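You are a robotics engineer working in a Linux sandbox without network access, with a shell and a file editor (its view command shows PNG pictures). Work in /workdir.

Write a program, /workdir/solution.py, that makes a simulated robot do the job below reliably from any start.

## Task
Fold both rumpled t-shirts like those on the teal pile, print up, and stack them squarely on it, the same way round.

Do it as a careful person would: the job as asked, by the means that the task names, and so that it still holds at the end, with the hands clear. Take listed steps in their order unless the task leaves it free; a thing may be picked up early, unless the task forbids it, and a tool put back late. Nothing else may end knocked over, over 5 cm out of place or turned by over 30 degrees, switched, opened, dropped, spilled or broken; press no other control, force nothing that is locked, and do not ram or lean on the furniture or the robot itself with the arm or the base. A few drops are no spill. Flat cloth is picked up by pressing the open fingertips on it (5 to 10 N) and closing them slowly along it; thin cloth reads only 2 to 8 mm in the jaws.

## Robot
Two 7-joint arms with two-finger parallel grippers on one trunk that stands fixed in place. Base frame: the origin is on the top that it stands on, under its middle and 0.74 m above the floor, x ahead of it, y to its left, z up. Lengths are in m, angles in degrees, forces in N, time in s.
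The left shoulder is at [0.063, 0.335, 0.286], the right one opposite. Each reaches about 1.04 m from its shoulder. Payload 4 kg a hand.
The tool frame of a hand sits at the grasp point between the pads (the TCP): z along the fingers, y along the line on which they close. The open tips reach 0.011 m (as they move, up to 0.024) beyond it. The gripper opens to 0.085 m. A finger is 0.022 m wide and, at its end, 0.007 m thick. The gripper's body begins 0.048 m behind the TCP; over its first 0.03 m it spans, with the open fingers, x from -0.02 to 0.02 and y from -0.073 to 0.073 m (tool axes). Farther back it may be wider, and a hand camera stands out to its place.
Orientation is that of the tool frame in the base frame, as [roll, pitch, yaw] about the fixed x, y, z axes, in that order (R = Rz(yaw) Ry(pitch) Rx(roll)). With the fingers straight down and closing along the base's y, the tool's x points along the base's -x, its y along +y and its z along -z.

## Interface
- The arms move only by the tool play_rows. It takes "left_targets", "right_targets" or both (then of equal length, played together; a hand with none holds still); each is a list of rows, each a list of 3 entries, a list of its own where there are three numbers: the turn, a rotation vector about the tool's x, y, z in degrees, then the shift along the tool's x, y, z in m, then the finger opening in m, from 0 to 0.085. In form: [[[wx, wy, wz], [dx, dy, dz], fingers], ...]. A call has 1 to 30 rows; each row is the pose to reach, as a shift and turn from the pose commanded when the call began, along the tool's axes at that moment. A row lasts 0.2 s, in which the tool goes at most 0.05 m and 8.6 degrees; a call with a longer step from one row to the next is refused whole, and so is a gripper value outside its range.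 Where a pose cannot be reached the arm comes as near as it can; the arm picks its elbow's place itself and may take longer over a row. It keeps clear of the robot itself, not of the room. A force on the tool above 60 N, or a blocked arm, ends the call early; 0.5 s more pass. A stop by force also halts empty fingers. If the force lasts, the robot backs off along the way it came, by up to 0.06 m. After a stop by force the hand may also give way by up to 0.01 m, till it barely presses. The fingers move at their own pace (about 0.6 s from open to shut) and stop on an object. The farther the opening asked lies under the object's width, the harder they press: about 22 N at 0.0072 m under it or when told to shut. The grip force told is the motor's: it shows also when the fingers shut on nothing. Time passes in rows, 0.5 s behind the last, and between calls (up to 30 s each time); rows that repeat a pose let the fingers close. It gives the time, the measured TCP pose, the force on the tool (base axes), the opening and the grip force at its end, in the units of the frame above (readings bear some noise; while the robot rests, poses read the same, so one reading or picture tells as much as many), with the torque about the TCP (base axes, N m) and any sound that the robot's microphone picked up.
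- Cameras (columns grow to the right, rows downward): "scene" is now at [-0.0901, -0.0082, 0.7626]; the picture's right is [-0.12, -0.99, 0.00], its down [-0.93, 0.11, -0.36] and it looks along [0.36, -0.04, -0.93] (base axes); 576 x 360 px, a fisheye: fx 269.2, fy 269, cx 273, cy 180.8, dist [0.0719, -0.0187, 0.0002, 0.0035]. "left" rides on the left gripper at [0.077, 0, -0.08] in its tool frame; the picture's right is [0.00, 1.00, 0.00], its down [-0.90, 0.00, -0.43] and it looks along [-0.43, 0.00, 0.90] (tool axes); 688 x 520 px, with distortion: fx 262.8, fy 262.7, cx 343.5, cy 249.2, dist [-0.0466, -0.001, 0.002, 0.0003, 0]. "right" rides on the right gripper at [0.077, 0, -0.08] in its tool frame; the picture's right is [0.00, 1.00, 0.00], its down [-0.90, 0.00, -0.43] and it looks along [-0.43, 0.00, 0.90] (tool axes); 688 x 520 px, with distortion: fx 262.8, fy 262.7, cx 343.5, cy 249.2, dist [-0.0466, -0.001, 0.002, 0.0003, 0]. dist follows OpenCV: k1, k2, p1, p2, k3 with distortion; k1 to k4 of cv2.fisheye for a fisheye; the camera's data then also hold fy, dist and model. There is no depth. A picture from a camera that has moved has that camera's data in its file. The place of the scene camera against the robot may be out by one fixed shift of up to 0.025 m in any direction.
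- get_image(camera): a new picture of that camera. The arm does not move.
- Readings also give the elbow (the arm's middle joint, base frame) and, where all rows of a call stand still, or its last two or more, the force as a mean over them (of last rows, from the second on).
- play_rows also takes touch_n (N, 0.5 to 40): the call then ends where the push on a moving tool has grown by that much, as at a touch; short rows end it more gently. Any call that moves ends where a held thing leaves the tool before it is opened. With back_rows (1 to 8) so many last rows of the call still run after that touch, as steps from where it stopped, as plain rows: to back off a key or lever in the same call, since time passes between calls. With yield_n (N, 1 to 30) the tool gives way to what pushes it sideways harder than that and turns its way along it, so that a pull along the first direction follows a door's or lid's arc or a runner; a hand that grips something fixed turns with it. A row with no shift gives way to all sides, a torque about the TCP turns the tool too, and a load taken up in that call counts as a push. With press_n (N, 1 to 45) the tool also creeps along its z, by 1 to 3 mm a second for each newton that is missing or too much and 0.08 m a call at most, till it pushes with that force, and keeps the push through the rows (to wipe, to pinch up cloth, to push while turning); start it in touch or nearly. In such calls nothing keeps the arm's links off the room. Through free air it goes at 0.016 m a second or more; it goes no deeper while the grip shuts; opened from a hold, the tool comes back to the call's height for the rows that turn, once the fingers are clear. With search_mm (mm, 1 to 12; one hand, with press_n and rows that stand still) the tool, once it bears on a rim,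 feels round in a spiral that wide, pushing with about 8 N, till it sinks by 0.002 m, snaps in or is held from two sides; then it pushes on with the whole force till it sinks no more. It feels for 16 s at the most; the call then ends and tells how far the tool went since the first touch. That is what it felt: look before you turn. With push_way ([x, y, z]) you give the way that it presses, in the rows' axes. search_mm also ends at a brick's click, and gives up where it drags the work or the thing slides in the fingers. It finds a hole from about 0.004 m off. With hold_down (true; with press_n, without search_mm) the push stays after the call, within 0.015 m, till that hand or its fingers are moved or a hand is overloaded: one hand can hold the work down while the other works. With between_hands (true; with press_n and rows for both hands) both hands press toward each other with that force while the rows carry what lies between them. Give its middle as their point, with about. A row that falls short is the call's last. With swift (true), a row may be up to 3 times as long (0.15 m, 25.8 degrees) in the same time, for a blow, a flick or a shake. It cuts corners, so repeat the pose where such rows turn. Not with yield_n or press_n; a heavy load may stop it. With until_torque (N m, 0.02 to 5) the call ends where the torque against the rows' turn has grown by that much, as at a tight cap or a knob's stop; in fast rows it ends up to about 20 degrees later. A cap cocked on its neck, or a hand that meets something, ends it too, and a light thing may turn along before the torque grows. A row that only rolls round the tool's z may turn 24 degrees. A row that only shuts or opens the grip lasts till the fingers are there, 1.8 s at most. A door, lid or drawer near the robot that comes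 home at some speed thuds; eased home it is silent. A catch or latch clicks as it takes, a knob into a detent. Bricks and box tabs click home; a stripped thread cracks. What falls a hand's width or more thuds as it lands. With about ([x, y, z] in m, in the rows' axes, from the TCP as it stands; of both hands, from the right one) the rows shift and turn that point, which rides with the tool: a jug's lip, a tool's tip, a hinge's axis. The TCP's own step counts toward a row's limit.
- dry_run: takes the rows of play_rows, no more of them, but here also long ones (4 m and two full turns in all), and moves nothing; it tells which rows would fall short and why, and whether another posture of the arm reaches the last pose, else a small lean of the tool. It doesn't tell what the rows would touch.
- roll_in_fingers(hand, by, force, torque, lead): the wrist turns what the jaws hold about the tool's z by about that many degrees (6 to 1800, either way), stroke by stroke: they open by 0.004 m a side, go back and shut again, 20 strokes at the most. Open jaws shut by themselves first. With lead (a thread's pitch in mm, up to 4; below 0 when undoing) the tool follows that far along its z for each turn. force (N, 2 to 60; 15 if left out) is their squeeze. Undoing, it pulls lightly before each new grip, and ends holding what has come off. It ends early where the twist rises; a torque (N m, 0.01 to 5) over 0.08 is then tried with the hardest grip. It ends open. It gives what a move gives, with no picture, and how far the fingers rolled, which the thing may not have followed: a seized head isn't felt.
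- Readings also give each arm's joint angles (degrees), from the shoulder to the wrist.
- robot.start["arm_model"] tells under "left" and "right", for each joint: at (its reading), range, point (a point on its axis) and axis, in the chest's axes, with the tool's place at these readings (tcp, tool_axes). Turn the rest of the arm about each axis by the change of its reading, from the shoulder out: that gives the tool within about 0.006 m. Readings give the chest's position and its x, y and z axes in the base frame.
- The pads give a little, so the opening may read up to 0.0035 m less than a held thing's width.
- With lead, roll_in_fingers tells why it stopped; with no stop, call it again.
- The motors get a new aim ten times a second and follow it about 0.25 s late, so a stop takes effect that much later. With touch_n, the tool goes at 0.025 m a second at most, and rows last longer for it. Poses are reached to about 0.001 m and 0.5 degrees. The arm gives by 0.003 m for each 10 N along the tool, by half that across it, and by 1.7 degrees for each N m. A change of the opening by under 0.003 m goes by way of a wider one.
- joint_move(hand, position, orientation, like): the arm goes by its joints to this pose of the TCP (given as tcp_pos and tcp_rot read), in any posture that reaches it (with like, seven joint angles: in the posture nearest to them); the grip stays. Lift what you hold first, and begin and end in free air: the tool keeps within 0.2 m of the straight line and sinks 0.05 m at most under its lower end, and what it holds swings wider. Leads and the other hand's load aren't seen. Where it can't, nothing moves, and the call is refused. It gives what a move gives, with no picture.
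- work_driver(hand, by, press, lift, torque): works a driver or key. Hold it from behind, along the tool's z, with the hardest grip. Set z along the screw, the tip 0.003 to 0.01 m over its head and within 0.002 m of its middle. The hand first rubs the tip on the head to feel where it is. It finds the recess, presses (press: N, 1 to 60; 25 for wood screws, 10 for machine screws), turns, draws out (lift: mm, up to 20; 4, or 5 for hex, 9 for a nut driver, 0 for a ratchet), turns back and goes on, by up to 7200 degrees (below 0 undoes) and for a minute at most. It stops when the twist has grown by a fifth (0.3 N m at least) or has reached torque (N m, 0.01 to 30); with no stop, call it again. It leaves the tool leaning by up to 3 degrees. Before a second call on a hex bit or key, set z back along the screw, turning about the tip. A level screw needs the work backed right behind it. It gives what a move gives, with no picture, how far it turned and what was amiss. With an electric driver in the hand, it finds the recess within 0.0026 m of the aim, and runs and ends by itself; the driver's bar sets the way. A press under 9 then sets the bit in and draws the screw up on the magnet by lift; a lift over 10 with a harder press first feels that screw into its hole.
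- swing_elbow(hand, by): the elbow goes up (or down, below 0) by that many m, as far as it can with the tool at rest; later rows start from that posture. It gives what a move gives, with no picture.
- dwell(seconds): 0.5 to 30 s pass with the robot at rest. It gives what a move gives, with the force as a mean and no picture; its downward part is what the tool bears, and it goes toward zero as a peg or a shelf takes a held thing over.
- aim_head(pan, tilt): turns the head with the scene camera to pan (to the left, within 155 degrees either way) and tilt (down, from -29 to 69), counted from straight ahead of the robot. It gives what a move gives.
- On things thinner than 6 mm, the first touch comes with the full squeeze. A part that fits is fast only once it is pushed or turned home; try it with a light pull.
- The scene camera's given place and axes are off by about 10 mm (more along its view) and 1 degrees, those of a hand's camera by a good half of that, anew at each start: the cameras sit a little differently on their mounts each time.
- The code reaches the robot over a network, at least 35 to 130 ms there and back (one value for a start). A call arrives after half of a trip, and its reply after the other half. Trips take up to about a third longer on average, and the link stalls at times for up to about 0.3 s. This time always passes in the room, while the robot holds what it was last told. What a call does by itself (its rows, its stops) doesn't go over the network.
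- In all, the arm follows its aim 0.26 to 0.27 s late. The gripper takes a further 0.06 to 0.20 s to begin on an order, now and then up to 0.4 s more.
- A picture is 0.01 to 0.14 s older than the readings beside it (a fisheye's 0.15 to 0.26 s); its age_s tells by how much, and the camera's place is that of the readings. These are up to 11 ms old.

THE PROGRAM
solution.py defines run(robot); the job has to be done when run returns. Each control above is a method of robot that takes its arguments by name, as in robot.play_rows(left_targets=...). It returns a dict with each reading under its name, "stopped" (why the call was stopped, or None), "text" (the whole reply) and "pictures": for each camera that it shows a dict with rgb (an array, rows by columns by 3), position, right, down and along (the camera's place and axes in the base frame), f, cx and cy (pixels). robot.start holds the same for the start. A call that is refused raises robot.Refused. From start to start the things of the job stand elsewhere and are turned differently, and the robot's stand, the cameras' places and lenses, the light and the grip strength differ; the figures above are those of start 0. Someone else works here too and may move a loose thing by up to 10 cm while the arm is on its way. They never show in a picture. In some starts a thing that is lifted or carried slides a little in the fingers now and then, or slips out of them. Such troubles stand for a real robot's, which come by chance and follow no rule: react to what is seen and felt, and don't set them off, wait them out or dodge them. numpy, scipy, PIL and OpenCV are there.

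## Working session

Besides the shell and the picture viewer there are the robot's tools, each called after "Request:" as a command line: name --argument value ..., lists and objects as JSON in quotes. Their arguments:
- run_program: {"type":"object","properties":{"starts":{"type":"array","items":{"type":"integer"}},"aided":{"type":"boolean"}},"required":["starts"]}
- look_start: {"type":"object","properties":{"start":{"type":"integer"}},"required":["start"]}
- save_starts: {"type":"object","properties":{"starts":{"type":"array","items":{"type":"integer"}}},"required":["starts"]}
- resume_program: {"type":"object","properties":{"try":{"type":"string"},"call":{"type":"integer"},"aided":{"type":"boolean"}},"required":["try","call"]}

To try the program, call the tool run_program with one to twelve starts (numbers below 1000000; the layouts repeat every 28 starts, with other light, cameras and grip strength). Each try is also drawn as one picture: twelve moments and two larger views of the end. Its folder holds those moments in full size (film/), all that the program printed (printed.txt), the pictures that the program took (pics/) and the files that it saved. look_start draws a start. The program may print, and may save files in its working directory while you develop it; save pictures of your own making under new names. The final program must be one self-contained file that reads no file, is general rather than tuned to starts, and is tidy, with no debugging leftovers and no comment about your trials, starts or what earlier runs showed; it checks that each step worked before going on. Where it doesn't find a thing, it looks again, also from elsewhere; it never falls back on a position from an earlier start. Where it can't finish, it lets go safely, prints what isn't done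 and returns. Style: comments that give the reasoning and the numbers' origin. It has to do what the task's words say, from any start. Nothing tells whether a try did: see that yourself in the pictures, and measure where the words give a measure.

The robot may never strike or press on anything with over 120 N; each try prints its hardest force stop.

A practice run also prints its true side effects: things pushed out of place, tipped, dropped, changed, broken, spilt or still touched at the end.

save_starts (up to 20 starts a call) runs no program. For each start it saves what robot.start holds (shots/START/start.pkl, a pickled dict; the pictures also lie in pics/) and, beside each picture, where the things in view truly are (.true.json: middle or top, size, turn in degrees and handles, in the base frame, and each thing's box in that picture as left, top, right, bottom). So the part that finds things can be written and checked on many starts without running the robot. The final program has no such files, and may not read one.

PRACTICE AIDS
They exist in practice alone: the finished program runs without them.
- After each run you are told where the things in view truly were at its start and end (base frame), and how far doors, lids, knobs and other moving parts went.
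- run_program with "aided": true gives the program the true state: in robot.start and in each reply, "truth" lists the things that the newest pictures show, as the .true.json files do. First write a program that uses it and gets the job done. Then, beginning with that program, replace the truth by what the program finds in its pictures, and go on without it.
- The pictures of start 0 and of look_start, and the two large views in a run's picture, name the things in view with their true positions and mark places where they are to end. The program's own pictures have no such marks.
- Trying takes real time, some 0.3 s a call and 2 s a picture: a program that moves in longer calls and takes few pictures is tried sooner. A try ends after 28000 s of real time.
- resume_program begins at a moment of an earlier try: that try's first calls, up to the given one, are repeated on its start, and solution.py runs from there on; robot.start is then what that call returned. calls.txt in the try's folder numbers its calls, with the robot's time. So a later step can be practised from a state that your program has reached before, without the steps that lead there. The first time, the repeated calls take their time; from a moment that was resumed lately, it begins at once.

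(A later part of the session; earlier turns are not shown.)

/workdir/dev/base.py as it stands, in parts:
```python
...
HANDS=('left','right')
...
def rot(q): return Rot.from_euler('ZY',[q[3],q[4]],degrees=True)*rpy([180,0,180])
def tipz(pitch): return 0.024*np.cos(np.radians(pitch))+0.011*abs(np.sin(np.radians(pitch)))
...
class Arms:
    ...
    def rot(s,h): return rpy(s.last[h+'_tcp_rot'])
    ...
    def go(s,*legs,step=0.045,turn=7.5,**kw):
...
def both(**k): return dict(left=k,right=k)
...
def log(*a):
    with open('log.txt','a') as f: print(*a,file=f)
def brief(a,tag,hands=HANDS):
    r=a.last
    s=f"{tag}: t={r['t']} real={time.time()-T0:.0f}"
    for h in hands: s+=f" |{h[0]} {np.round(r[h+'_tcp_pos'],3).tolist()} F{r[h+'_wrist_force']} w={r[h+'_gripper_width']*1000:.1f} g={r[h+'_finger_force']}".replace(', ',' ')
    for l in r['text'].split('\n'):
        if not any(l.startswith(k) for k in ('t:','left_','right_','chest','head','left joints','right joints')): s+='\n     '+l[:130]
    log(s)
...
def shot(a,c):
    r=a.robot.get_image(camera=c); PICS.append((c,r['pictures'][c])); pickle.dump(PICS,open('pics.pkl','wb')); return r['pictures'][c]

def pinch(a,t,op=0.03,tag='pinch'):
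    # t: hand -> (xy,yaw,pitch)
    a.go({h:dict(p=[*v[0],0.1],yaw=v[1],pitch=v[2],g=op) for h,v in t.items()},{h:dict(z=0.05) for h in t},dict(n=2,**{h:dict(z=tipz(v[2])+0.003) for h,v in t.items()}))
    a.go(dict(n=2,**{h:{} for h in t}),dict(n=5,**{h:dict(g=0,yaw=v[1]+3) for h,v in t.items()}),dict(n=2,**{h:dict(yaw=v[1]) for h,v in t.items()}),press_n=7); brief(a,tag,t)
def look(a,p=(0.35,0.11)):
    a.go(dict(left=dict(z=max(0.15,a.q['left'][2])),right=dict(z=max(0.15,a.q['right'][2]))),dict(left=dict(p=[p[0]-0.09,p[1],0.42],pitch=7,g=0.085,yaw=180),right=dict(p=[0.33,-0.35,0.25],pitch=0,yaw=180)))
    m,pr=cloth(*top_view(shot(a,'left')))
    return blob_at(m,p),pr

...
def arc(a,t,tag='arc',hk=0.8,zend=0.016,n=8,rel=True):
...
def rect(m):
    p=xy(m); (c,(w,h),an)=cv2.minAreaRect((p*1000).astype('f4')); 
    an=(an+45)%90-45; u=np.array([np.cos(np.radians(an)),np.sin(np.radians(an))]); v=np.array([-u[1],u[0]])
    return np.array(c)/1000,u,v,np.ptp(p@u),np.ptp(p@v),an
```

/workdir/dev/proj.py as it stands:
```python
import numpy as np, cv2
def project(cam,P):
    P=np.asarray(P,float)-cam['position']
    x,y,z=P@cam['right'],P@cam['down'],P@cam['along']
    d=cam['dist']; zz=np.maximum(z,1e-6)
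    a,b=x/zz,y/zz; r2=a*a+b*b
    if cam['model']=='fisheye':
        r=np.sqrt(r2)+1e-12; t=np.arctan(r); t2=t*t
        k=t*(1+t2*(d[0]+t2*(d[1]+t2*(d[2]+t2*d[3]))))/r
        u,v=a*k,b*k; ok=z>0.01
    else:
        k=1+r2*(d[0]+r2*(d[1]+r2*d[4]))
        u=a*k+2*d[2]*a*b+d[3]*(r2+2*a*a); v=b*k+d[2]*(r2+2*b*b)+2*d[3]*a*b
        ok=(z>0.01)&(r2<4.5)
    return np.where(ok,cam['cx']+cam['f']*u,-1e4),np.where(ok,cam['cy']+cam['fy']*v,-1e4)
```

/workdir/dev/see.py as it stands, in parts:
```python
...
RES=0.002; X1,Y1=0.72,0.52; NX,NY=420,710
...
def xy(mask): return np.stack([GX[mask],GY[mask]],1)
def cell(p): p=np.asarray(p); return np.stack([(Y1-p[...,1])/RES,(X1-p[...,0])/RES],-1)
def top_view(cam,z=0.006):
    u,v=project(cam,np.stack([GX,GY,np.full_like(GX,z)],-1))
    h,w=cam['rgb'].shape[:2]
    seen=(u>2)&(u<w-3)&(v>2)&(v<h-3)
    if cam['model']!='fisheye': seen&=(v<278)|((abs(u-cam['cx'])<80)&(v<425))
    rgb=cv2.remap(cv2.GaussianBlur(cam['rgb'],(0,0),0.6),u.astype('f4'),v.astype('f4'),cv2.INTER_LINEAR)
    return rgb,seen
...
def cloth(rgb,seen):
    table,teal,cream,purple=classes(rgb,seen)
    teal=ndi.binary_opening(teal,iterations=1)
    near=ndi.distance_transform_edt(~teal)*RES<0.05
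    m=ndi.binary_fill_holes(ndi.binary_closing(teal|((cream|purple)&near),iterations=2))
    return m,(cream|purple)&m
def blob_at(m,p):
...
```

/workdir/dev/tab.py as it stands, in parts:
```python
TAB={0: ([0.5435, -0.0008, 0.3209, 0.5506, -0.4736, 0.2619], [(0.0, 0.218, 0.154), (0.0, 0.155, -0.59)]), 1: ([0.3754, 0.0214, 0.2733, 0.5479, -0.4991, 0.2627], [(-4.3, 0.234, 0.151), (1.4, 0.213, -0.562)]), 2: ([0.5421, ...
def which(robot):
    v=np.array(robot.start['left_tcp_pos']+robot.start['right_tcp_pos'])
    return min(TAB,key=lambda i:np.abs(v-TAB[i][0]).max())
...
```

View /workdir/dev/v.png

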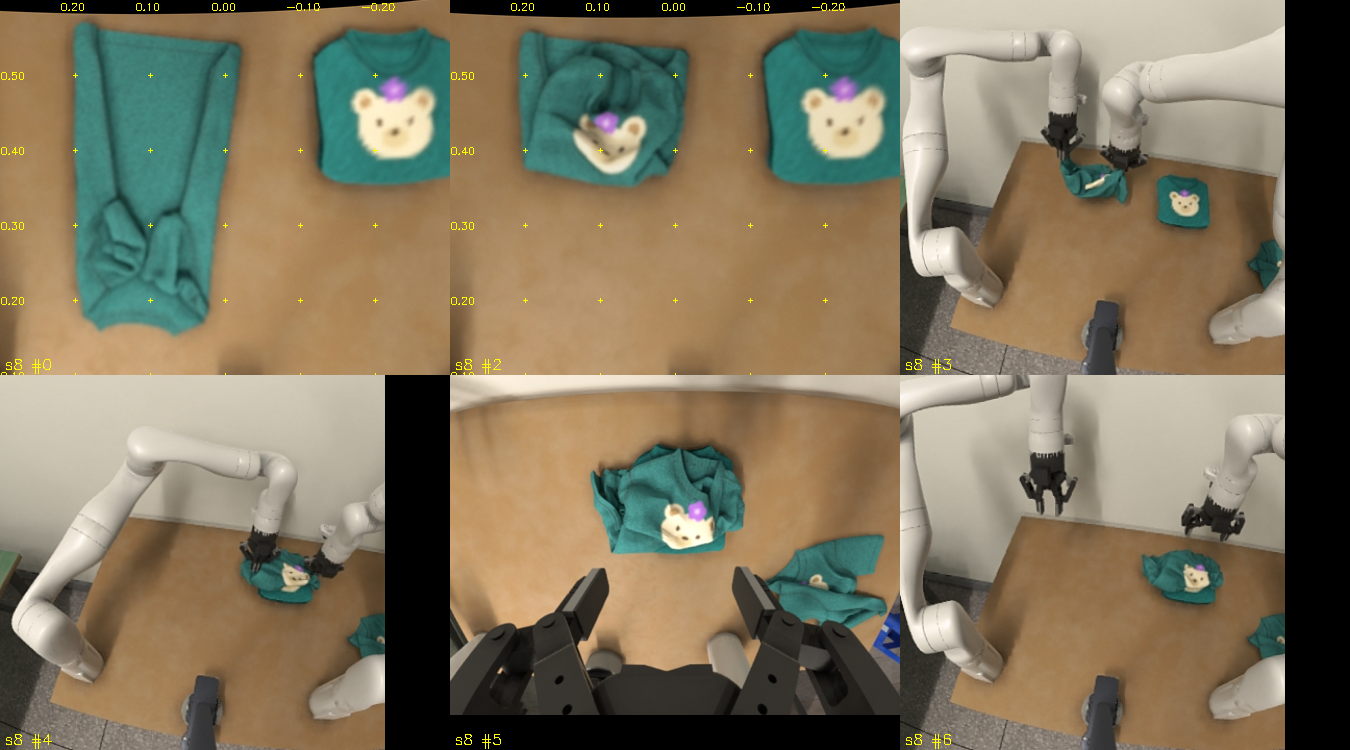

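```bash
cd /workdir; cat >> dev/base.py <<'E'
def side(m,c,u,v,s0,s1):
    p=xy(m)-c; k=(p@u>s0)&(p@u<s1); t=p[k]@v; return t.max(),t.min()
E
cat > dev/e1.py <<'E'
def run(robot):
    a=Arms(robot)
    m,_=cloth(*top_view(robot.start['pictures']['left'])); m=blob_at(m,(0.35,0.1)); c,u,v,l,w,an=rect(m); log(c,l,w,an)
    an=-3; u=np.array([np.cos(np.radians(an)),np.sin(np.radians(an))]); v=np.array([-u[1],u[0]])
    hi,lo=side(m,c,u,v,-0.16,-0.12); c=c+v*(hi+lo)/2
    s=(xy(m)-c)@u; s0,s1=s.min(),np.percentile(s,99)
    d=0.058
    L,R=c+u*(s0+0.034)+v*d,c+u*(s0+0.034)-v*d; log(L,R)
    a.go(dict(left=dict(p=[0.3,0.2,0.2],yaw=270+an,pitch=10),right=dict(p=[0.3,-0.1,0.2],yaw=90+an,pitch=-25)))
    pinch(a,dict(left=(L,270+an,10),right=(R,90+an,-25)))
    k=s1-s0-0.06
    arc(a,dict(left=(L+u*k,-12),right=(R+u*k,-15)),n=14,zend=0.018,hk=0.85)
    m,_=look(a); c,u,v,l,w,an=rect(m); log(c,l,w,an)
    d=0.062; s1=((xy(m)-c)@u).max()
    L,R=c+u*(s1-0.036)+v*d,c+u*(s1-0.036)-v*d
    a.go(dict(left=dict(p=[0.45,0.2,0.2],yaw=270+an,pitch=-12),right=dict(p=[0.45,-0.05,0.2],yaw=90+an,pitch=-12)))
    pinch(a,dict(left=(L,270+an,-12),right=(R,90+an,-12)))
    def P(x,y,z,**k): return dict(left=dict(p=[x,y+d,z],yaw=270),right=dict(p=[x,y-d,z],yaw=90),**k)
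    a.go(P(L[0]-0.03,c[1],0.11),P(L[0]-0.1,c[1],0.2),P(0.36,c[1],0.27)); brief(a,'up'); shot(a,'scene')
    a.go(P(0.33,-0.196,0.27),P(0.33,-0.196,0.25),P(0.35,-0.196,0.225,step=0.03),P(0.42,-0.196,0.185,step=0.03),P(0.48,-0.196,0.125,step=0.03),P(0.508,-0.196,0.078,step=0.02)); brief(a,'put'); shot(a,'scene')
    a.go(dict(n=2,**both(g=0.035)),both(z=0.2))
    a.go(dict(left=dict(p=[0.4,0.2,0.3]),right=dict(p=[0.42,-0.196,0.25],yaw=180,pitch=7,g=0.085))); shot(a,'right'); shot(a,'scene')
    brief(a,'end')
E
cat dev/base.py dev/proj.py dev/see.py dev/tab.py dev/e1.py > solution.py
```

```text
(no output)
```

Request:
resume_program --try "runs/010_start8" --call 37

```text
start 8: the program ran to its end; ended at 132 s after 18 calls; force stops 0; side effects: none; picture: runs/012_start8/film.png
truly, at the start (base frame, m): teal t-shirt middle [0.248, 0.141, 0.009]; teal t-shirt middle [0.207, -0.59, 0.009]; folded teal t-shirt middle [0.443, -0.196, 0.03], turned -89.0 degrees; folded teal t-shirt middle [0.45, -0.202, 0.01], turned -91.0 degrees
truly, at the end (base frame, m): teal t-shirt middle [0.4, -0.199, 0.055]; teal t-shirt middle [0.207, -0.59, 0.009]; folded teal t-shirt middle [0.443, -0.196, 0.03], turned -89.0 degrees; folded teal t-shirt middle [0.45, -0.202, 0.01], turned -91.0 degrees
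```

```bash
cd /workdir; for d in $(ls -d runs/* | tail -1); do echo $d; cat $d/log.txt | cut -c1-200; done; python3 dev/multi.py 012 "[8]" "['0',1,2,3]" 4 420 "(0.1,0.6,-0.3,0.3)"
```

```text
runs/012_start8
[0.35890247 0.11112196] 0.39998299221680905 0.2215256397028934 -6.340187072753906
[0.19528215 0.16989908] [0.18921118 0.05405806]
pinch: t=98.2 real=32 |l [0.195 0.169 0.029] F[1.4 0.1 9.0] w=0.0 g=23.2 |r [0.189 0.056 0.029] F[0.5 -1.8 9.3] w=1.8 g=32.8
arc: t=102.0 real=57 |l [0.528 0.15 0.039] F[0.7 -0.5 0.2] w=0.0 g=23.1 |r [0.521 0.036 0.039] F[-0.1 0.0 0.5] w=1.8 g=32.9
[0.457 0.093] 0.19799999999999995 0.22600000000000003 0.0
pinch: t=117.4 real=117 |l [0.521 0.152 0.028] F[1.2 -0.6 6.8] w=2.9 g=33.5 |r [0.521 0.031 0.031] F[-0.9 0.9 7.5] w=2.4 g=30.7
up: t=120.4 real=162 |l [0.362 0.151 0.267] F[-0.8 0.7 0.0] w=2.9 g=33.1 |r [0.363 0.032 0.267] F[0.6 1.0 -0.1] w=2.4 g=30.6
put: t=125.0 real=213 |l [0.507 -0.135 0.072] F[-0.2 0.1 0.0] w=2.9 g=32.8 |r [0.507 -0.259 0.073] F[-1.5 -0.8 0.5] w=2.4 g=30.7
end: t=132.0 real=261 |l [0.398 0.201 0.294] F[0.6 -0.3 -0.5] w=35.2 g=0.1 |r [0.42 -0.198 0.247] F[0.1 0.2 -0.1] w=85.1 g=0.0
```

View /workdir/dev/v.png

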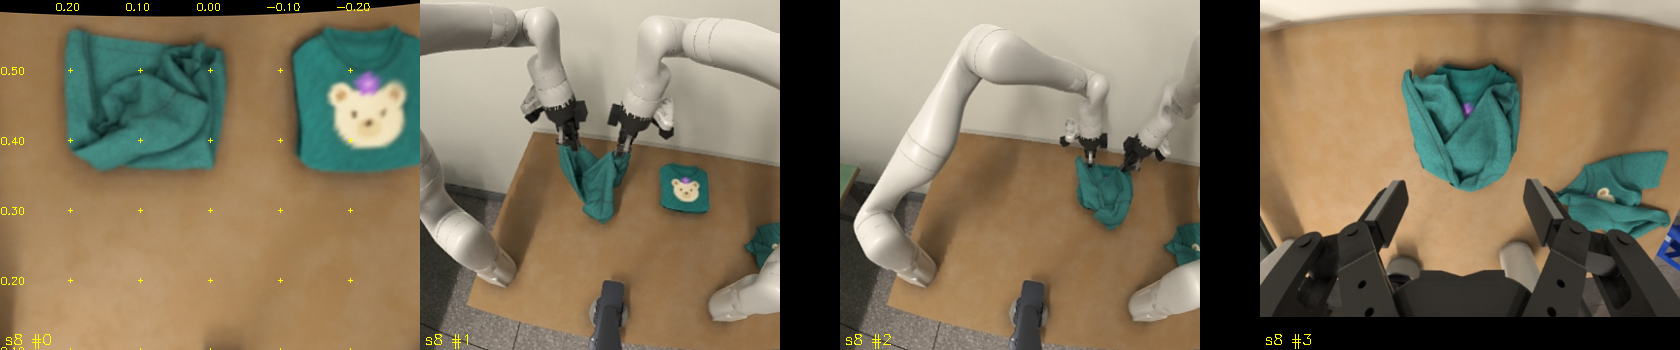

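```bash
cd /workdir; cat > dev/kin.py <<'E'
SH={'left':np.array([0.063,0.335,0.286]),'right':np.array([0.063,-0.335,0.286])}
def reach_ok(h,q):
    M=rot(q).as_matrix(); W=np.array(q[:3])-0.31*M[:,2]; d=W-SH[h]; D=np.linalg.norm(d)
    if not 0.256<D<0.72: return False
    phi=np.degrees(np.arctan2(d[1],d[0]))
    if abs(q[3]-phi-180)>145: return False
    k=(0.421**2-0.314**2+D*D)/(2*D); e=d/D; up=np.array([0,0,1.])-e[2]*e; up/=np.linalg.norm(up)
    E=SH[h]+k*e+np.sqrt(0.421**2-k*k)*up
    if (W-E)@M[:,2]/0.314<np.cos(np.radians(110)): return False
    for P in (np.array(q[:3]),np.array(q[:3])+M@[0.07,0,-0.09],np.array(q[:3])-0.15*M[:,2],W):
        if np.hypot(*P[:2])<0.14 or np.hypot(P[0]-0.06,abs(P[1])-0.33)<0.12: return False
    return True
E
cat > dev/e1.py <<'E'
def run(robot):
    a=Arms(robot); i=which(robot); rng=np.random.default_rng(i); used=[]
    C={'left':np.array(TAB[i][1][0][1:]),'right':np.array(TAB[i][1][1][1:])}
    for rnd in range(6):
        a.go(both(z=0.3),dict(left=dict(p=[0.24,0.14,0.4],yaw=180,pitch=-4,g=0.085),right=dict(p=[0.2,-0.58,0.4],yaw=180,pitch=-4,g=0.085)))
        t={}; info={}
        for h in HANDS:
            rgb,seen=top_view(shot(a,h)); m,_=cloth(rgb,seen); m=blob_at(m,C[h])
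            cs=max(cv2.findContours(m.astype('u1'),cv2.RETR_EXTERNAL,cv2.CHAIN_APPROX_NONE)[0],key=len)[:,0]
            P=np.stack([X1-RES*cs[:,1],Y1-RES*cs[:,0]],1); n=len(P); far=ndi.distance_transform_edt(seen)*RES
            op=rng.choice([0.03,0.045]); pitch=rng.choice([0,14,28]); ins=rng.choice([-0.004,0.008])
            for k in rng.permutation(n):
                A,B=P[k-12],P[(k+12)%n]; d=B-A
                if np.linalg.norm((A+B)/2-P[k])>0.004 or far[cs[k,1],cs[k,0]]<0.02 or any(np.linalg.norm(P[k]-u)<0.06 for u in used): continue
                nrm=np.array([-d[1],d[0]])/np.linalg.norm(d); c=cell(P[k]+0.012*nrm).round().astype(int)
                if not m[c[1],c[0]]: nrm=-nrm
                p=P[k]+nrm*(ins+op/2); y0=np.degrees(np.arctan2(d[1],d[0]))
                ok=[(y,s*pitch) for y in (y0,y0+180,y0+360) for s in (1,-1) if all(reach_ok(h,[*p,z,y,s*pitch]) for z in (0.025,0.1,0.3))]
                if ok:
                    y,pt=min(ok,key=lambda o:abs(o[0]-180)); t[h]=(p,y,pt,op); used.append(P[k]); info[h]=(op,pitch,ins,np.round(P[k],3).tolist()); break
        if not t: continue
        speed=rng.choice([1,5,10]); press=rng.choice([5,10])
        a.go({h:dict(p=[*v[0],0.3],yaw=v[1],pitch=v[2],g=v[3]) for h,v in t.items()},{h:dict(z=0.05) for h in t},dict(n=2,**{h:dict(z=tipz(v[2])+0.003) for h,v in t.items()}))
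        if 'out of reach' in a.last['text']: brief(a,'REACH'); continue
        t0=a.last['t']
        a.go(dict(n=3,**{h:{} for h in t}),dict(n=int(speed),**{h:dict(g=0,yaw=v[1]+0.6*speed) for h,v in t.items()}),dict(n=2,**{h:dict(yaw=v[1]+0.6*speed-1.5) for h,v in t.items()}),press_n=float(press))
        r0=a.last
        a.go(dict(n=2,**{h:dict(z=0.07) for h in t})); r1=a.last
        for h in t:
            log('P',h,*info[h][:3],speed,press,r0[h+'_gripper_width']*1000,r0[h+'_finger_force'],r1[h+'_gripper_width']*1000,r1[h+'_finger_force'],r0[h+'_wrist_force'][2],round(r0['t']-t0,1),round(r0[h+'_tcp_pos'][2]-tipz(t[h][2]),4),int(bool(r1['stopped'])),*info[h][3])
        a.go({h:dict(z=0.04) for h in t},dict(n=2,**{h:dict(g=0.04) for h in t}),{h:dict(z=0.12) for h in t})
    brief(a,'end')
E
cat dev/base.py dev/proj.py dev/see.py dev/tab.py dev/kin.py dev/e1.py > solution.py
```

```text
(no output)
```

Request:
run_program --starts '[1,2,6,8,11,12,17,18,20,22]'

```text
start 1: the program ran to its end; ended at 92 s after 42 calls; force stops 0; side effects: none; picture: runs/013_start1/film.png
truly, at the start (base frame, m): teal t-shirt middle [0.234, 0.151, 0.009]; teal t-shirt middle [0.213, -0.562, 0.009]; folded teal t-shirt middle [0.443, -0.196, 0.03], turned -89.0 degrees; folded teal t-shirt middle [0.45, -0.202, 0.01], turned -91.0 degrees
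truly, at the end (base frame, m): teal t-shirt middle [0.251, 0.157, 0.009]; teal t-shirt middle [0.223, -0.567, 0.009]; folded teal t-shirt middle [0.443, -0.196, 0.03], turned -89.0 degrees; folded teal t-shirt middle [0.45, -0.202, 0.01], turned -91.0 degrees

start 2: the program ran to its end; ended at 98 s after 42 calls; force stops 0; side effects: none; picture: runs/013_start2/film.png
truly, at the start (base frame, m): teal t-shirt middle [0.246, 0.122, 0.009]; teal t-shirt middle [0.145, -0.534, 0.009]; folded teal t-shirt middle [0.443, -0.196, 0.03], turned -89.0 degrees; folded teal t-shirt middle [0.45, -0.202, 0.01], turned -91.0 degrees
truly, at the end (base frame, m): teal t-shirt middle [0.256, 0.088, 0.009]; teal t-shirt middle [0.167, -0.551, 0.01]; folded teal t-shirt middle [0.443, -0.196, 0.03], turned -89.0 degrees; folded teal t-shirt middle [0.45, -0.202, 0.01], turned -91.0 degrees

start 6: the program ran to its end; ended at 83 s after 42 calls; force stops 0; side effects: none; picture: runs/013_start6/film.png
truly, at the start (base frame, m): teal t-shirt middle [0.245, 0.189, 0.009]; teal t-shirt middle [0.243, -0.555, 0.009]; folded teal t-shirt middle [0.443, -0.196, 0.03], turned -89.0 degrees; folded teal t-shirt middle [0.45, -0.202, 0.01], turned -91.0 degrees
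truly, at the end (base frame, m): teal t-shirt middle [0.271, 0.168, 0.009]; teal t-shirt middle [0.24, -0.555, 0.01]; folded teal t-shirt middle [0.443, -0.196, 0.03], turned -89.0 degrees; folded teal t-shirt middle [0.45, -0.202, 0.01], turned -91.0 degrees

start 8: the program ran to its end; ended at 85 s after 39 calls; force stops 0; side effects: none; picture: runs/013_start8/film.png
truly, at the start (base frame, m): teal t-shirt middle [0.248, 0.141, 0.009]; teal t-shirt middle [0.207, -0.59, 0.009]; folded teal t-shirt middle [0.443, -0.196, 0.03], turned -89.0 degrees; folded teal t-shirt middle [0.45, -0.202, 0.01], turned -91.0 degrees
truly, at the end (base frame, m): teal t-shirt middle [0.263, 0.115, 0.008]; teal t-shirt middle [0.222, -0.576, 0.009]

start 11: the program ran to its end; ended at 89 s after 42 calls; force stops 0; side effects: none; picture: runs/013_start11/film.png
truly, at the start (base frame, m): teal t-shirt middle [0.244, 0.131, 0.009]; teal t-shirt middle [0.188, -0.581, 0.009]; folded teal t-shirt middle [0.443, -0.196, 0.03], turned -89.0 degrees; folded teal t-shirt middle [0.45, -0.202, 0.01], turned -91.0 degrees
truly, at the end (base frame, m): teal t-shirt middle [0.264, 0.148, 0.008]; teal t-shirt middle [0.197, -0.588, 0.01]; folded teal t-shirt middle [0.443, -0.196, 0.03], turned -89.0 degrees; folded teal t-shirt middle [0.45, -0.202, 0.01], turned -91.0 degrees

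start 12: the program ran to its end; ended at 92 s after 42 calls; force stops 0; side effects: none; picture: runs/013_start12/film.png
truly, at the start (base frame, m): teal t-shirt middle [0.26, 0.193, 0.009]; teal t-shirt middle [0.241, -0.545, 0.009]; folded teal t-shirt middle [0.443, -0.196, 0.03], turned -89.0 degrees; folded teal t-shirt middle [0.45, -0.202, 0.01], turned -91.0 degrees
truly, at the end (base frame, m): teal t-shirt middle [0.285, 0.212, 0.009]; teal t-shirt middle [0.242, -0.558, 0.01]; folded teal t-shirt middle [0.443, -0.196, 0.03], turned -89.0 degrees; folded teal t-shirt middle [0.45, -0.202, 0.01], turned -91.0 degrees

start 17: the program ran to its end; ended at 92 s after 42 calls; force stops 0; side effects: none; picture: runs/013_start17/film.png
truly, at the start (base frame, m): teal t-shirt middle [0.244, 0.206, 0.009]; teal t-shirt middle [0.249, -0.577, 0.009]; folded teal t-shirt middle [0.443, -0.196, 0.03], turned -89.0 degrees; folded teal t-shirt middle [0.45, -0.202, 0.01], turned -91.0 degrees
truly, at the end (base frame, m): teal t-shirt middle [0.271, 0.191, 0.009]; teal t-shirt middle [0.26, -0.574, 0.009]; folded teal t-shirt middle [0.443, -0.196, 0.03], turned -89.0 degrees; folded teal t-shirt middle [0.45, -0.202, 0.01], turned -91.0 degrees

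start 18: the program ran to its end; ended at 87 s after 42 calls; force stops 0; side effects: none; picture: runs/013_start18/film.png
truly, at the start (base frame, m): teal t-shirt middle [0.247, 0.168, 0.009]; teal t-shirt middle [0.163, -0.587, 0.009]; folded teal t-shirt middle [0.443, -0.196, 0.03], turned -89.0 degrees; folded teal t-shirt middle [0.45, -0.202, 0.01], turned -91.0 degrees
truly, at the end (base frame, m): teal t-shirt middle [0.261, 0.151, 0.009]; teal t-shirt middle [0.176, -0.598, 0.009]; folded teal t-shirt middle [0.443, -0.196, 0.03], turned -89.0 degrees; folded teal t-shirt middle [0.45, -0.202, 0.01], turned -91.0 degrees

start 20: the program ran to its end; ended at 90 s after 42 calls; force stops 0; side effects: none; picture: runs/013_start20/film.png
truly, at the start (base frame, m): teal t-shirt middle [0.242, 0.206, 0.009]; teal t-shirt middle [0.217, -0.566, 0.009]; folded teal t-shirt middle [0.443, -0.196, 0.03], turned -89.0 degrees; folded teal t-shirt middle [0.45, -0.202, 0.01], turned -91.0 degrees
truly, at the end (base frame, m): teal t-shirt middle [0.262, 0.211, 0.008]; teal t-shirt middle [0.245, -0.571, 0.009]; folded teal t-shirt middle [0.443, -0.196, 0.03], turned -89.0 degrees; folded teal t-shirt middle [0.45, -0.202, 0.01], turned -91.0 degrees

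start 22: the program ran to its end; ended at 92 s after 42 calls; force stops 0; side effects: none; picture: runs/013_start22/film.png
truly, at the start (base frame, m): teal t-shirt middle [0.228, 0.166, 0.009]; teal t-shirt middle [0.241, -0.592, 0.009]; folded teal t-shirt middle [0.443, -0.196, 0.03], turned -89.0 degrees; folded teal t-shirt middle [0.45, -0.202, 0.01], turned -91.0 degrees
truly, at the end (base frame, m): teal t-shirt middle [0.25, 0.165, 0.008]; teal t-shirt middle [0.25, -0.588, 0.009]; folded teal t-shirt middle [0.443, -0.196, 0.03], turned -89.0 degrees; folded teal t-shirt middle [0.45, -0.202, 0.01], turned -91.0 degrees
```

```bash
cd /workdir; cat runs/013_*/log.txt | grep -v '^P' | cut -c1-150 | head -20; python3 - <<'E'
import glob,numpy as np
R=[]
for f in glob.glob('runs/013_*/log.txt'):
    for l in open(f):
        if l.startswith('P '):
            w=l.split(); R.append([w[1]=='left']+[float(x) for x in w[2:]])
R=np.array(R); names='left op pitch ins speed press w0 g0 w1 g1 F dt dz stop'.split()
print(len(R))
for k in range(6):
    for v in np.unique(R[:,k]):
        s=R[R[:,k]==v]; print(names[k],v,len(s),'miss',(s[:,8]<0.3).sum(),'thin',((s[:,8]>=0.3)&(s[:,8]<1.5)).sum(),'med w',np.median(s[:,8]),'lowg',(s[:,9]<15).sum(),'dt',s[:,11].mean().round(1),'dz',np.median(s[:,12]),'F',s[:,10].mean().round(1))
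print(names); 
for r in R[R[:,8]<1.5]: print(np.round(r,3).tolist())
E
```

```text
end: t=92.3 real=1161 |l [0.232 0.108 0.118] F[0.5 -0.1 0.1] w=40.4 g=0.1 |r [0.344 -0.639 0.116] F[0.2 1.0 -0.7] w=40.6 g=0.1
end: t=89.1 real=1299 |l [0.339 0.212 0.118] F[0.6 0.0 -0.9] w=39.4 g=0.1 |r [0.105 -0.686 0.118] F[0.0 -0.2 0.2] w=39.9 g=0.1
end: t=91.9 real=1379 |l [0.26 0.173 0.117] F[-0.4 -0.5 -1.6] w=39.7 g=0.1 |r [0.344 -0.609 0.115] F[0.2 -0.7 -0.2] w=39.8 g=0.1
end: t=91.5 real=1342 |l [0.405 0.218 0.117] F[0.2 0.9 -0.6] w=40.2 g=0.0 |r [0.365 -0.663 0.118] F[-0.7 0.2 -0.5] w=40.6 g=0.2
end: t=87.1 real=1242 |l [0.147 0.038 0.12] F[-0.1 0.0 0.1] w=40.6 g=0.0 |r [0.204 -0.481 0.118] F[0.1 0.2 -0.6] w=40.4 g=0.1
end: t=97.6 real=1342 |l [0.172 -0.027 0.116] F[0.4 -0.2 0.1] w=39.5 g=0.0 |r [0.116 -0.624 0.115] F[0.0 -0.5 0.7] w=40.2 g=0.1
end: t=90.4 real=1344 |l [0.377 0.218 0.117] F[0.0 -0.4 0.2] w=41.0 g=0.1 |r [0.356 -0.652 0.118] F[0.2 -0.1 1.3] w=40.3 g=0.1
end: t=92.3 real=1271 |l [0.261 0.258 0.111] F[0.3 -0.2 0.3] w=40.0 g=0.1 |r [0.283 -0.498 0.115] F[-0.1 0.8 0.6] w=39.5 g=0.1
end: t=83.1 real=1217 |l [0.31 0.289 0.118] F[-0.8 -0.3 -0.1] w=40.2 g=0.1 |r [0.259 -0.43 0.118] F[-0.6 0.0 -0.2] w=40.1 g=0.0
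REACH: t=85.3 real=1147 |l [0.28 0.127 0.371] F[0.5 0.0 -0.9] w=71.9 g=0.0 |r [0.186 -0.604 0.365] F[-0.3 -0.9 0.2] w=72.0 g=0.0
     left hand out of reach, approached as far as the arm can: row 4 (row 4: joint 6, 7 at its end (1 is at the shoulder); short by 0.0
end: t=85.3 real=1147 |l [0.28 0.127 0.371] F[0.5 0.0 -0.9] w=71.9 g=0.0 |r [0.186 -0.604 0.365] F[-0.3 -0.9 0.2] w=72.0 g=0.0
     left hand out of reach, approached as far as the arm can: row 4 (row 4: joint 6, 7 at its end (1 is at the shoulder); short by 0.0
118
left 0.0 59 miss 0 thin 1 med w 3.6 lowg 18 dt 2.9 dz 0.0022 F 8.7
left 1.0 59 miss 0 thin 0 med w 5.1000000000000005 lowg 27 dt 2.9 dz 0.0035 F 9.1
op 0.03 52 miss 0 thin 0 med w 3.3 lowg 15 dt 2.9 dz 0.0029 F 8.5
op 0.045 66 miss 0 thin 1 med w 5.15 lowg 30 dt 2.9 dz 0.0033499999999999997 F 9.2
pitch 0.0 40 miss 0 thin 0 med w 5.0 lowg 20 dt 3.1 dz 0.00365 F 8.9
pitch 14.0 40 miss 0 thin 1 med w 4.0 lowg 14 dt 2.8 dz 0.0029 F 8.1
pitch 28.0 38 miss 0 thin 0 med w 3.6 lowg 11 dt 2.8 dz 0.0022500000000000003 F 9.6
ins -0.004 62 miss 0 thin 1 med w 3.8499999999999996 lowg 23 dt 2.9 dz 0.003 F 9.1
ins 0.008 56 miss 0 thin 0 med w 3.95 lowg 22 dt 2.9 dz 0.0034 F 8.7
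speed 1.0 36 miss 0 thin 0 med w 3.9 lowg 14 dt 2.2 dz 0.003 F 10.7
speed 5.0 40 miss 0 thin 0 med w 3.8499999999999996 lowg 10 dt 2.7 dz 0.00295 F 8.9
speed 10.0 42 miss 0 thin 1 med w 4.0 lowg 21 dt 3.6 dz 0.0032500000000000003 F 7.3
press 5.0 52 miss 0 thin 1 med w 4.0 lowg 21 dt 3.0 dz 0.00345 F 5.9
press 10.0 66 miss 0 thin 0 med w 3.75 lowg 24 dt 2.8 dz 0.0029 F 11.2
['left', 'op', 'pitch', 'ins', 'speed', 'press', 'w0', 'g0', 'w1', 'g1', 'F', 'dt', 'dz', 'stop']
[0.0, 0.045, 14.0, -0.004, 10.0, 5.0, 1.4, 32.6, 1.4, 33.5, 3.9, 3.6, 0.002, 0.0, 0.332, -0.468]
```

```bash
cd /workdir; ls; ls dev runs; wc -l dev/*.py; cat dev/base.py
```

```text
dev
pics
runs
shots
solution.py
start0
dev:
base.py
cam.py
e1.py
kin.py
mktab.py
multi.py
proj.py
see.py
sheet.py
sheet0.png
sheet1.png
sheet2.png
sheet3.png
show.py
tab.py
v.png
v1.png

runs:
002_start1
004_start0
005_start0
006_start0
006_start1
006_start16
006_start8
007_start1
007_start11
007_start12
007_start18
007_start2
007_start22
007_start7
007_start8
008_start11
008_start12
008_start2
008_start8
009_start8
010_start8
011_start8
012_start8
013_start1
013_start11
013_start12
013_start17
013_start18
013_start2
013_start20
013_start22
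013_start6
013_start8
  105 dev/base.py
   36 dev/cam.py
   32 dev/e1.py
   12 dev/kin.py
   26 dev/mktab.py
   22 dev/multi.py
   15 dev/proj.py
   36 dev/see.py
   14 dev/sheet.py
   13 dev/show.py
    8 dev/tab.py
  319 total
import numpy as np, cv2, pickle, time
from scipy.spatial.transform import Rotation as Rot

HANDS=('left','right')
def rpy(a): return Rot.from_euler('xyz',a,degrees=True)
def rot(q): return Rot.from_euler('ZY',[q[3],q[4]],degrees=True)*rpy([180,0,180])
def tipz(pitch): return 0.024*np.cos(np.radians(pitch))+0.011*abs(np.sin(np.radians(pitch)))
# pose q = [x,y,z,yaw,pitch,opening]
class Arms:
    def __init__(s,robot):
        s.robot=robot; s.last=robot.start
        s.q={}
        for h in HANDS:
            yaw,pitch,_=(s.rot(h)*rpy([180,0,180]).inv()).as_euler('ZYX',degrees=True)
            d=s.pos(h)-0.31*s.rot(h).as_matrix()[:,2]-s.last[h+'_elbow']
            guess=180+np.degrees(np.arctan2(d[1],d[0]))+s.last[h+'_joint angles'][6]*(-1 if h=='left' else 1)
            yaw+=360*np.round((guess-yaw)/360)
            w=s.last[h+'_gripper_width']
            s.q[h]=np.array([*s.pos(h),yaw,pitch,min(w,0.085) if w>0.015 else 0])
        s.cmd={h:(s.pos(h),s.rot(h)) for h in HANDS}
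    def pos(s,h): return np.array(s.last[h+'_tcp_pos'],float)
    def rot(s,h): return rpy(s.last[h+'_tcp_rot'])
    def force(s,h): return np.array(s.last[h+'_wrist_force'],float)
    def play(s,paths,**kw):
        n=max(len(v) for v in paths.values())
        paths={h:list(v)+[v[-1]]*(n-len(v)) for h,v in paths.items()}
        for k in range(0,n,30):
            args={}
            for h,v in paths.items():
                p0,R0=s.cmd[h]
                args[h+'_targets']=[[(R0.inv()*rot(q)).as_rotvec(degrees=True).tolist(),R0.inv().apply(q[:3]-p0).tolist(),float(np.clip(q[5],0,0.085))] for q in v[k:k+30]]
            s.last=s.robot.play_rows(**args,**kw)
            short='out of reach' in s.last['text']
            for h,v in paths.items():
                q=np.array(v[k:k+30][-1],float)
                if s.last['stopped'] or short or kw.get('press_n'):
                    q=np.array(min(v[k:k+30][::-1],key=lambda w:np.linalg.norm(w[:3]-s.pos(h))+0.1*(rot(w).inv()*s.rot(h)).magnitude()),float) if not kw.get('press_n') else q
                    q[:3]=s.pos(h); s.cmd[h]=(s.pos(h),s.rot(h))
                else: s.cmd[h]=(q[:3].copy(),rot(q))
                s.q[h]=q
            if s.last['stopped'] or short: break
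        return s.last
    def at(s,h,p=None,z=None,yaw=None,pitch=None,g=None,frm=None):
        q=(s.q[h] if frm is None else frm).copy()
        if p is not None: q[:len(p)]=p
        for i,v in ((2,z),(3,yaw),(4,pitch),(5,g)):
            if v is not None: q[i]=v
        return q
    def go(s,*legs,step=0.045,turn=7.5,**kw):
        # legs: dicts hand -> dict of changes
        hands=[h for h in HANDS if any(h in l for l in legs)]
        cur={h:s.q[h] for h in hands}; paths={h:[] for h in hands}
        for l in legs:
            t={h:s.at(h,**l.get(h,{}),frm=cur[h]) for h in hands}
            n=l.get('n',1); st=l.get('step',step)
            for h in hands:
                d=t[h]-cur[h]; n=max(n,int(np.ceil(np.linalg.norm(d[:3])/st)),int(np.ceil(np.hypot(d[3],d[4])/turn)))
            for h in hands: paths[h]+=[cur[h]+(t[h]-cur[h])*i/n for i in range(1,n+1)]
            cur=t
        return s.play(paths,**kw)
def both(**k): return dict(left=k,right=k)
T0=time.time()
def log(*a):
    with open('log.txt','a') as f: print(*a,file=f)
def brief(a,tag,hands=HANDS):
    r=a.last
    s=f"{tag}: t={r['t']} real={time.time()-T0:.0f}"
    for h in hands: s+=f" |{h[0]} {np.round(r[h+'_tcp_pos'],3).tolist()} F{r[h+'_wrist_force']} w={r[h+'_gripper_width']*1000:.1f} g={r[h+'_finger_force']}".replace(', ',' ')
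    for l in r['text'].split('\n'):
        if not any(l.startswith(k) for k in ('t:','left_','right_','chest','head','left joints','right joints')): s+='\n     '+l[:130]
    log(s)
PICS=[]
def shot(a,c):
    r=a.robot.get_image(camera=c); PICS.append((c,r['pictures'][c])); pickle.dump(PICS,open('pics.pkl','wb')); return r['pictures'][c]

def pinch(a,t,op=0.03,tag='pinch'):
    # t: hand -> (xy,yaw,pitch)
    a.go({h:dict(p=[*v[0],0.1],yaw=v[1],pitch=v[2],g=op) for h,v in t.items()},{h:dict(z=0.05) for h in t},dict(n=2,**{h:dict(z=tipz(v[2])+0.003) for h,v in t.items()}))
    a.go(dict(n=2,**{h:{} for h in t}),dict(n=5,**{h:dict(g=0,yaw=v[1]+3) for h,v in t.items()}),dict(n=2,**{h:dict(yaw=v[1]) for h,v in t.items()}),press_n=7); brief(a,tag,t)
def look(a,p=(0.35,0.11)):
    a.go(dict(left=dict(z=max(0.15,a.q['left'][2])),right=dict(z=max(0.15,a.q['right'][2]))),dict(left=dict(p=[p[0]-0.09,p[1],0.42],pitch=7,g=0.085,yaw=180),right=dict(p=[0.33,-0.35,0.25],pitch=0,yaw=180)))
    m,pr=cloth(*top_view(shot(a,'left')))
    return blob_at(m,p),pr

def dry(a,legs):
    args={}
    for h in legs[0]:
        p0,R0=a.cmd[h]
        args[h+'_targets']=[[(R0.inv()*rot(l[h])).as_rotvec(degrees=True).tolist(),R0.inv().apply(np.array(l[h][:3])-p0).tolist(),float(l[h][5])] for l in legs]
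    return a.robot.dry_run(**args)
def arc(a,t,tag='arc',hk=0.8,zend=0.016,n=8,rel=True):
    # t: hand -> (dest xy, end pitch or None)
    paths={}
    for h,(d,pe) in t.items():
        q0=a.q[h].copy(); q1=a.at(h,p=d,pitch=pe); q1[2]=tipz(q1[4])+zend; r=np.linalg.norm(q1[:2]-q0[:2])/2; paths[h]=[]
        for k in range(1,n+1):
            th=np.pi*k/n; q=q0+(q1-q0)*(1-np.cos(th))/2; q[3:5]=q0[3:5]+(q1-q0)[3:5]*k/n; q[2]+=hk*r*np.sin(th); paths[h].append(q)
    a.play(paths); brief(a,tag,t)
    if rel: a.go(dict(n=2,**{h:dict(g=0.035) for h in t}),{h:dict(z=0.12) for h in t})
def rect(m):
    p=xy(m); (c,(w,h),an)=cv2.minAreaRect((p*1000).astype('f4')); 
    an=(an+45)%90-45; u=np.array([np.cos(np.radians(an)),np.sin(np.radians(an))]); v=np.array([-u[1],u[0]])
    return np.array(c)/1000,u,v,np.ptp(p@u),np.ptp(p@v),an
def side(m,c,u,v,s0,s1):
    p=xy(m)-c; k=(p@u>s0)&(p@u<s1); t=p[k]@v; return t.max(),t.min()
```

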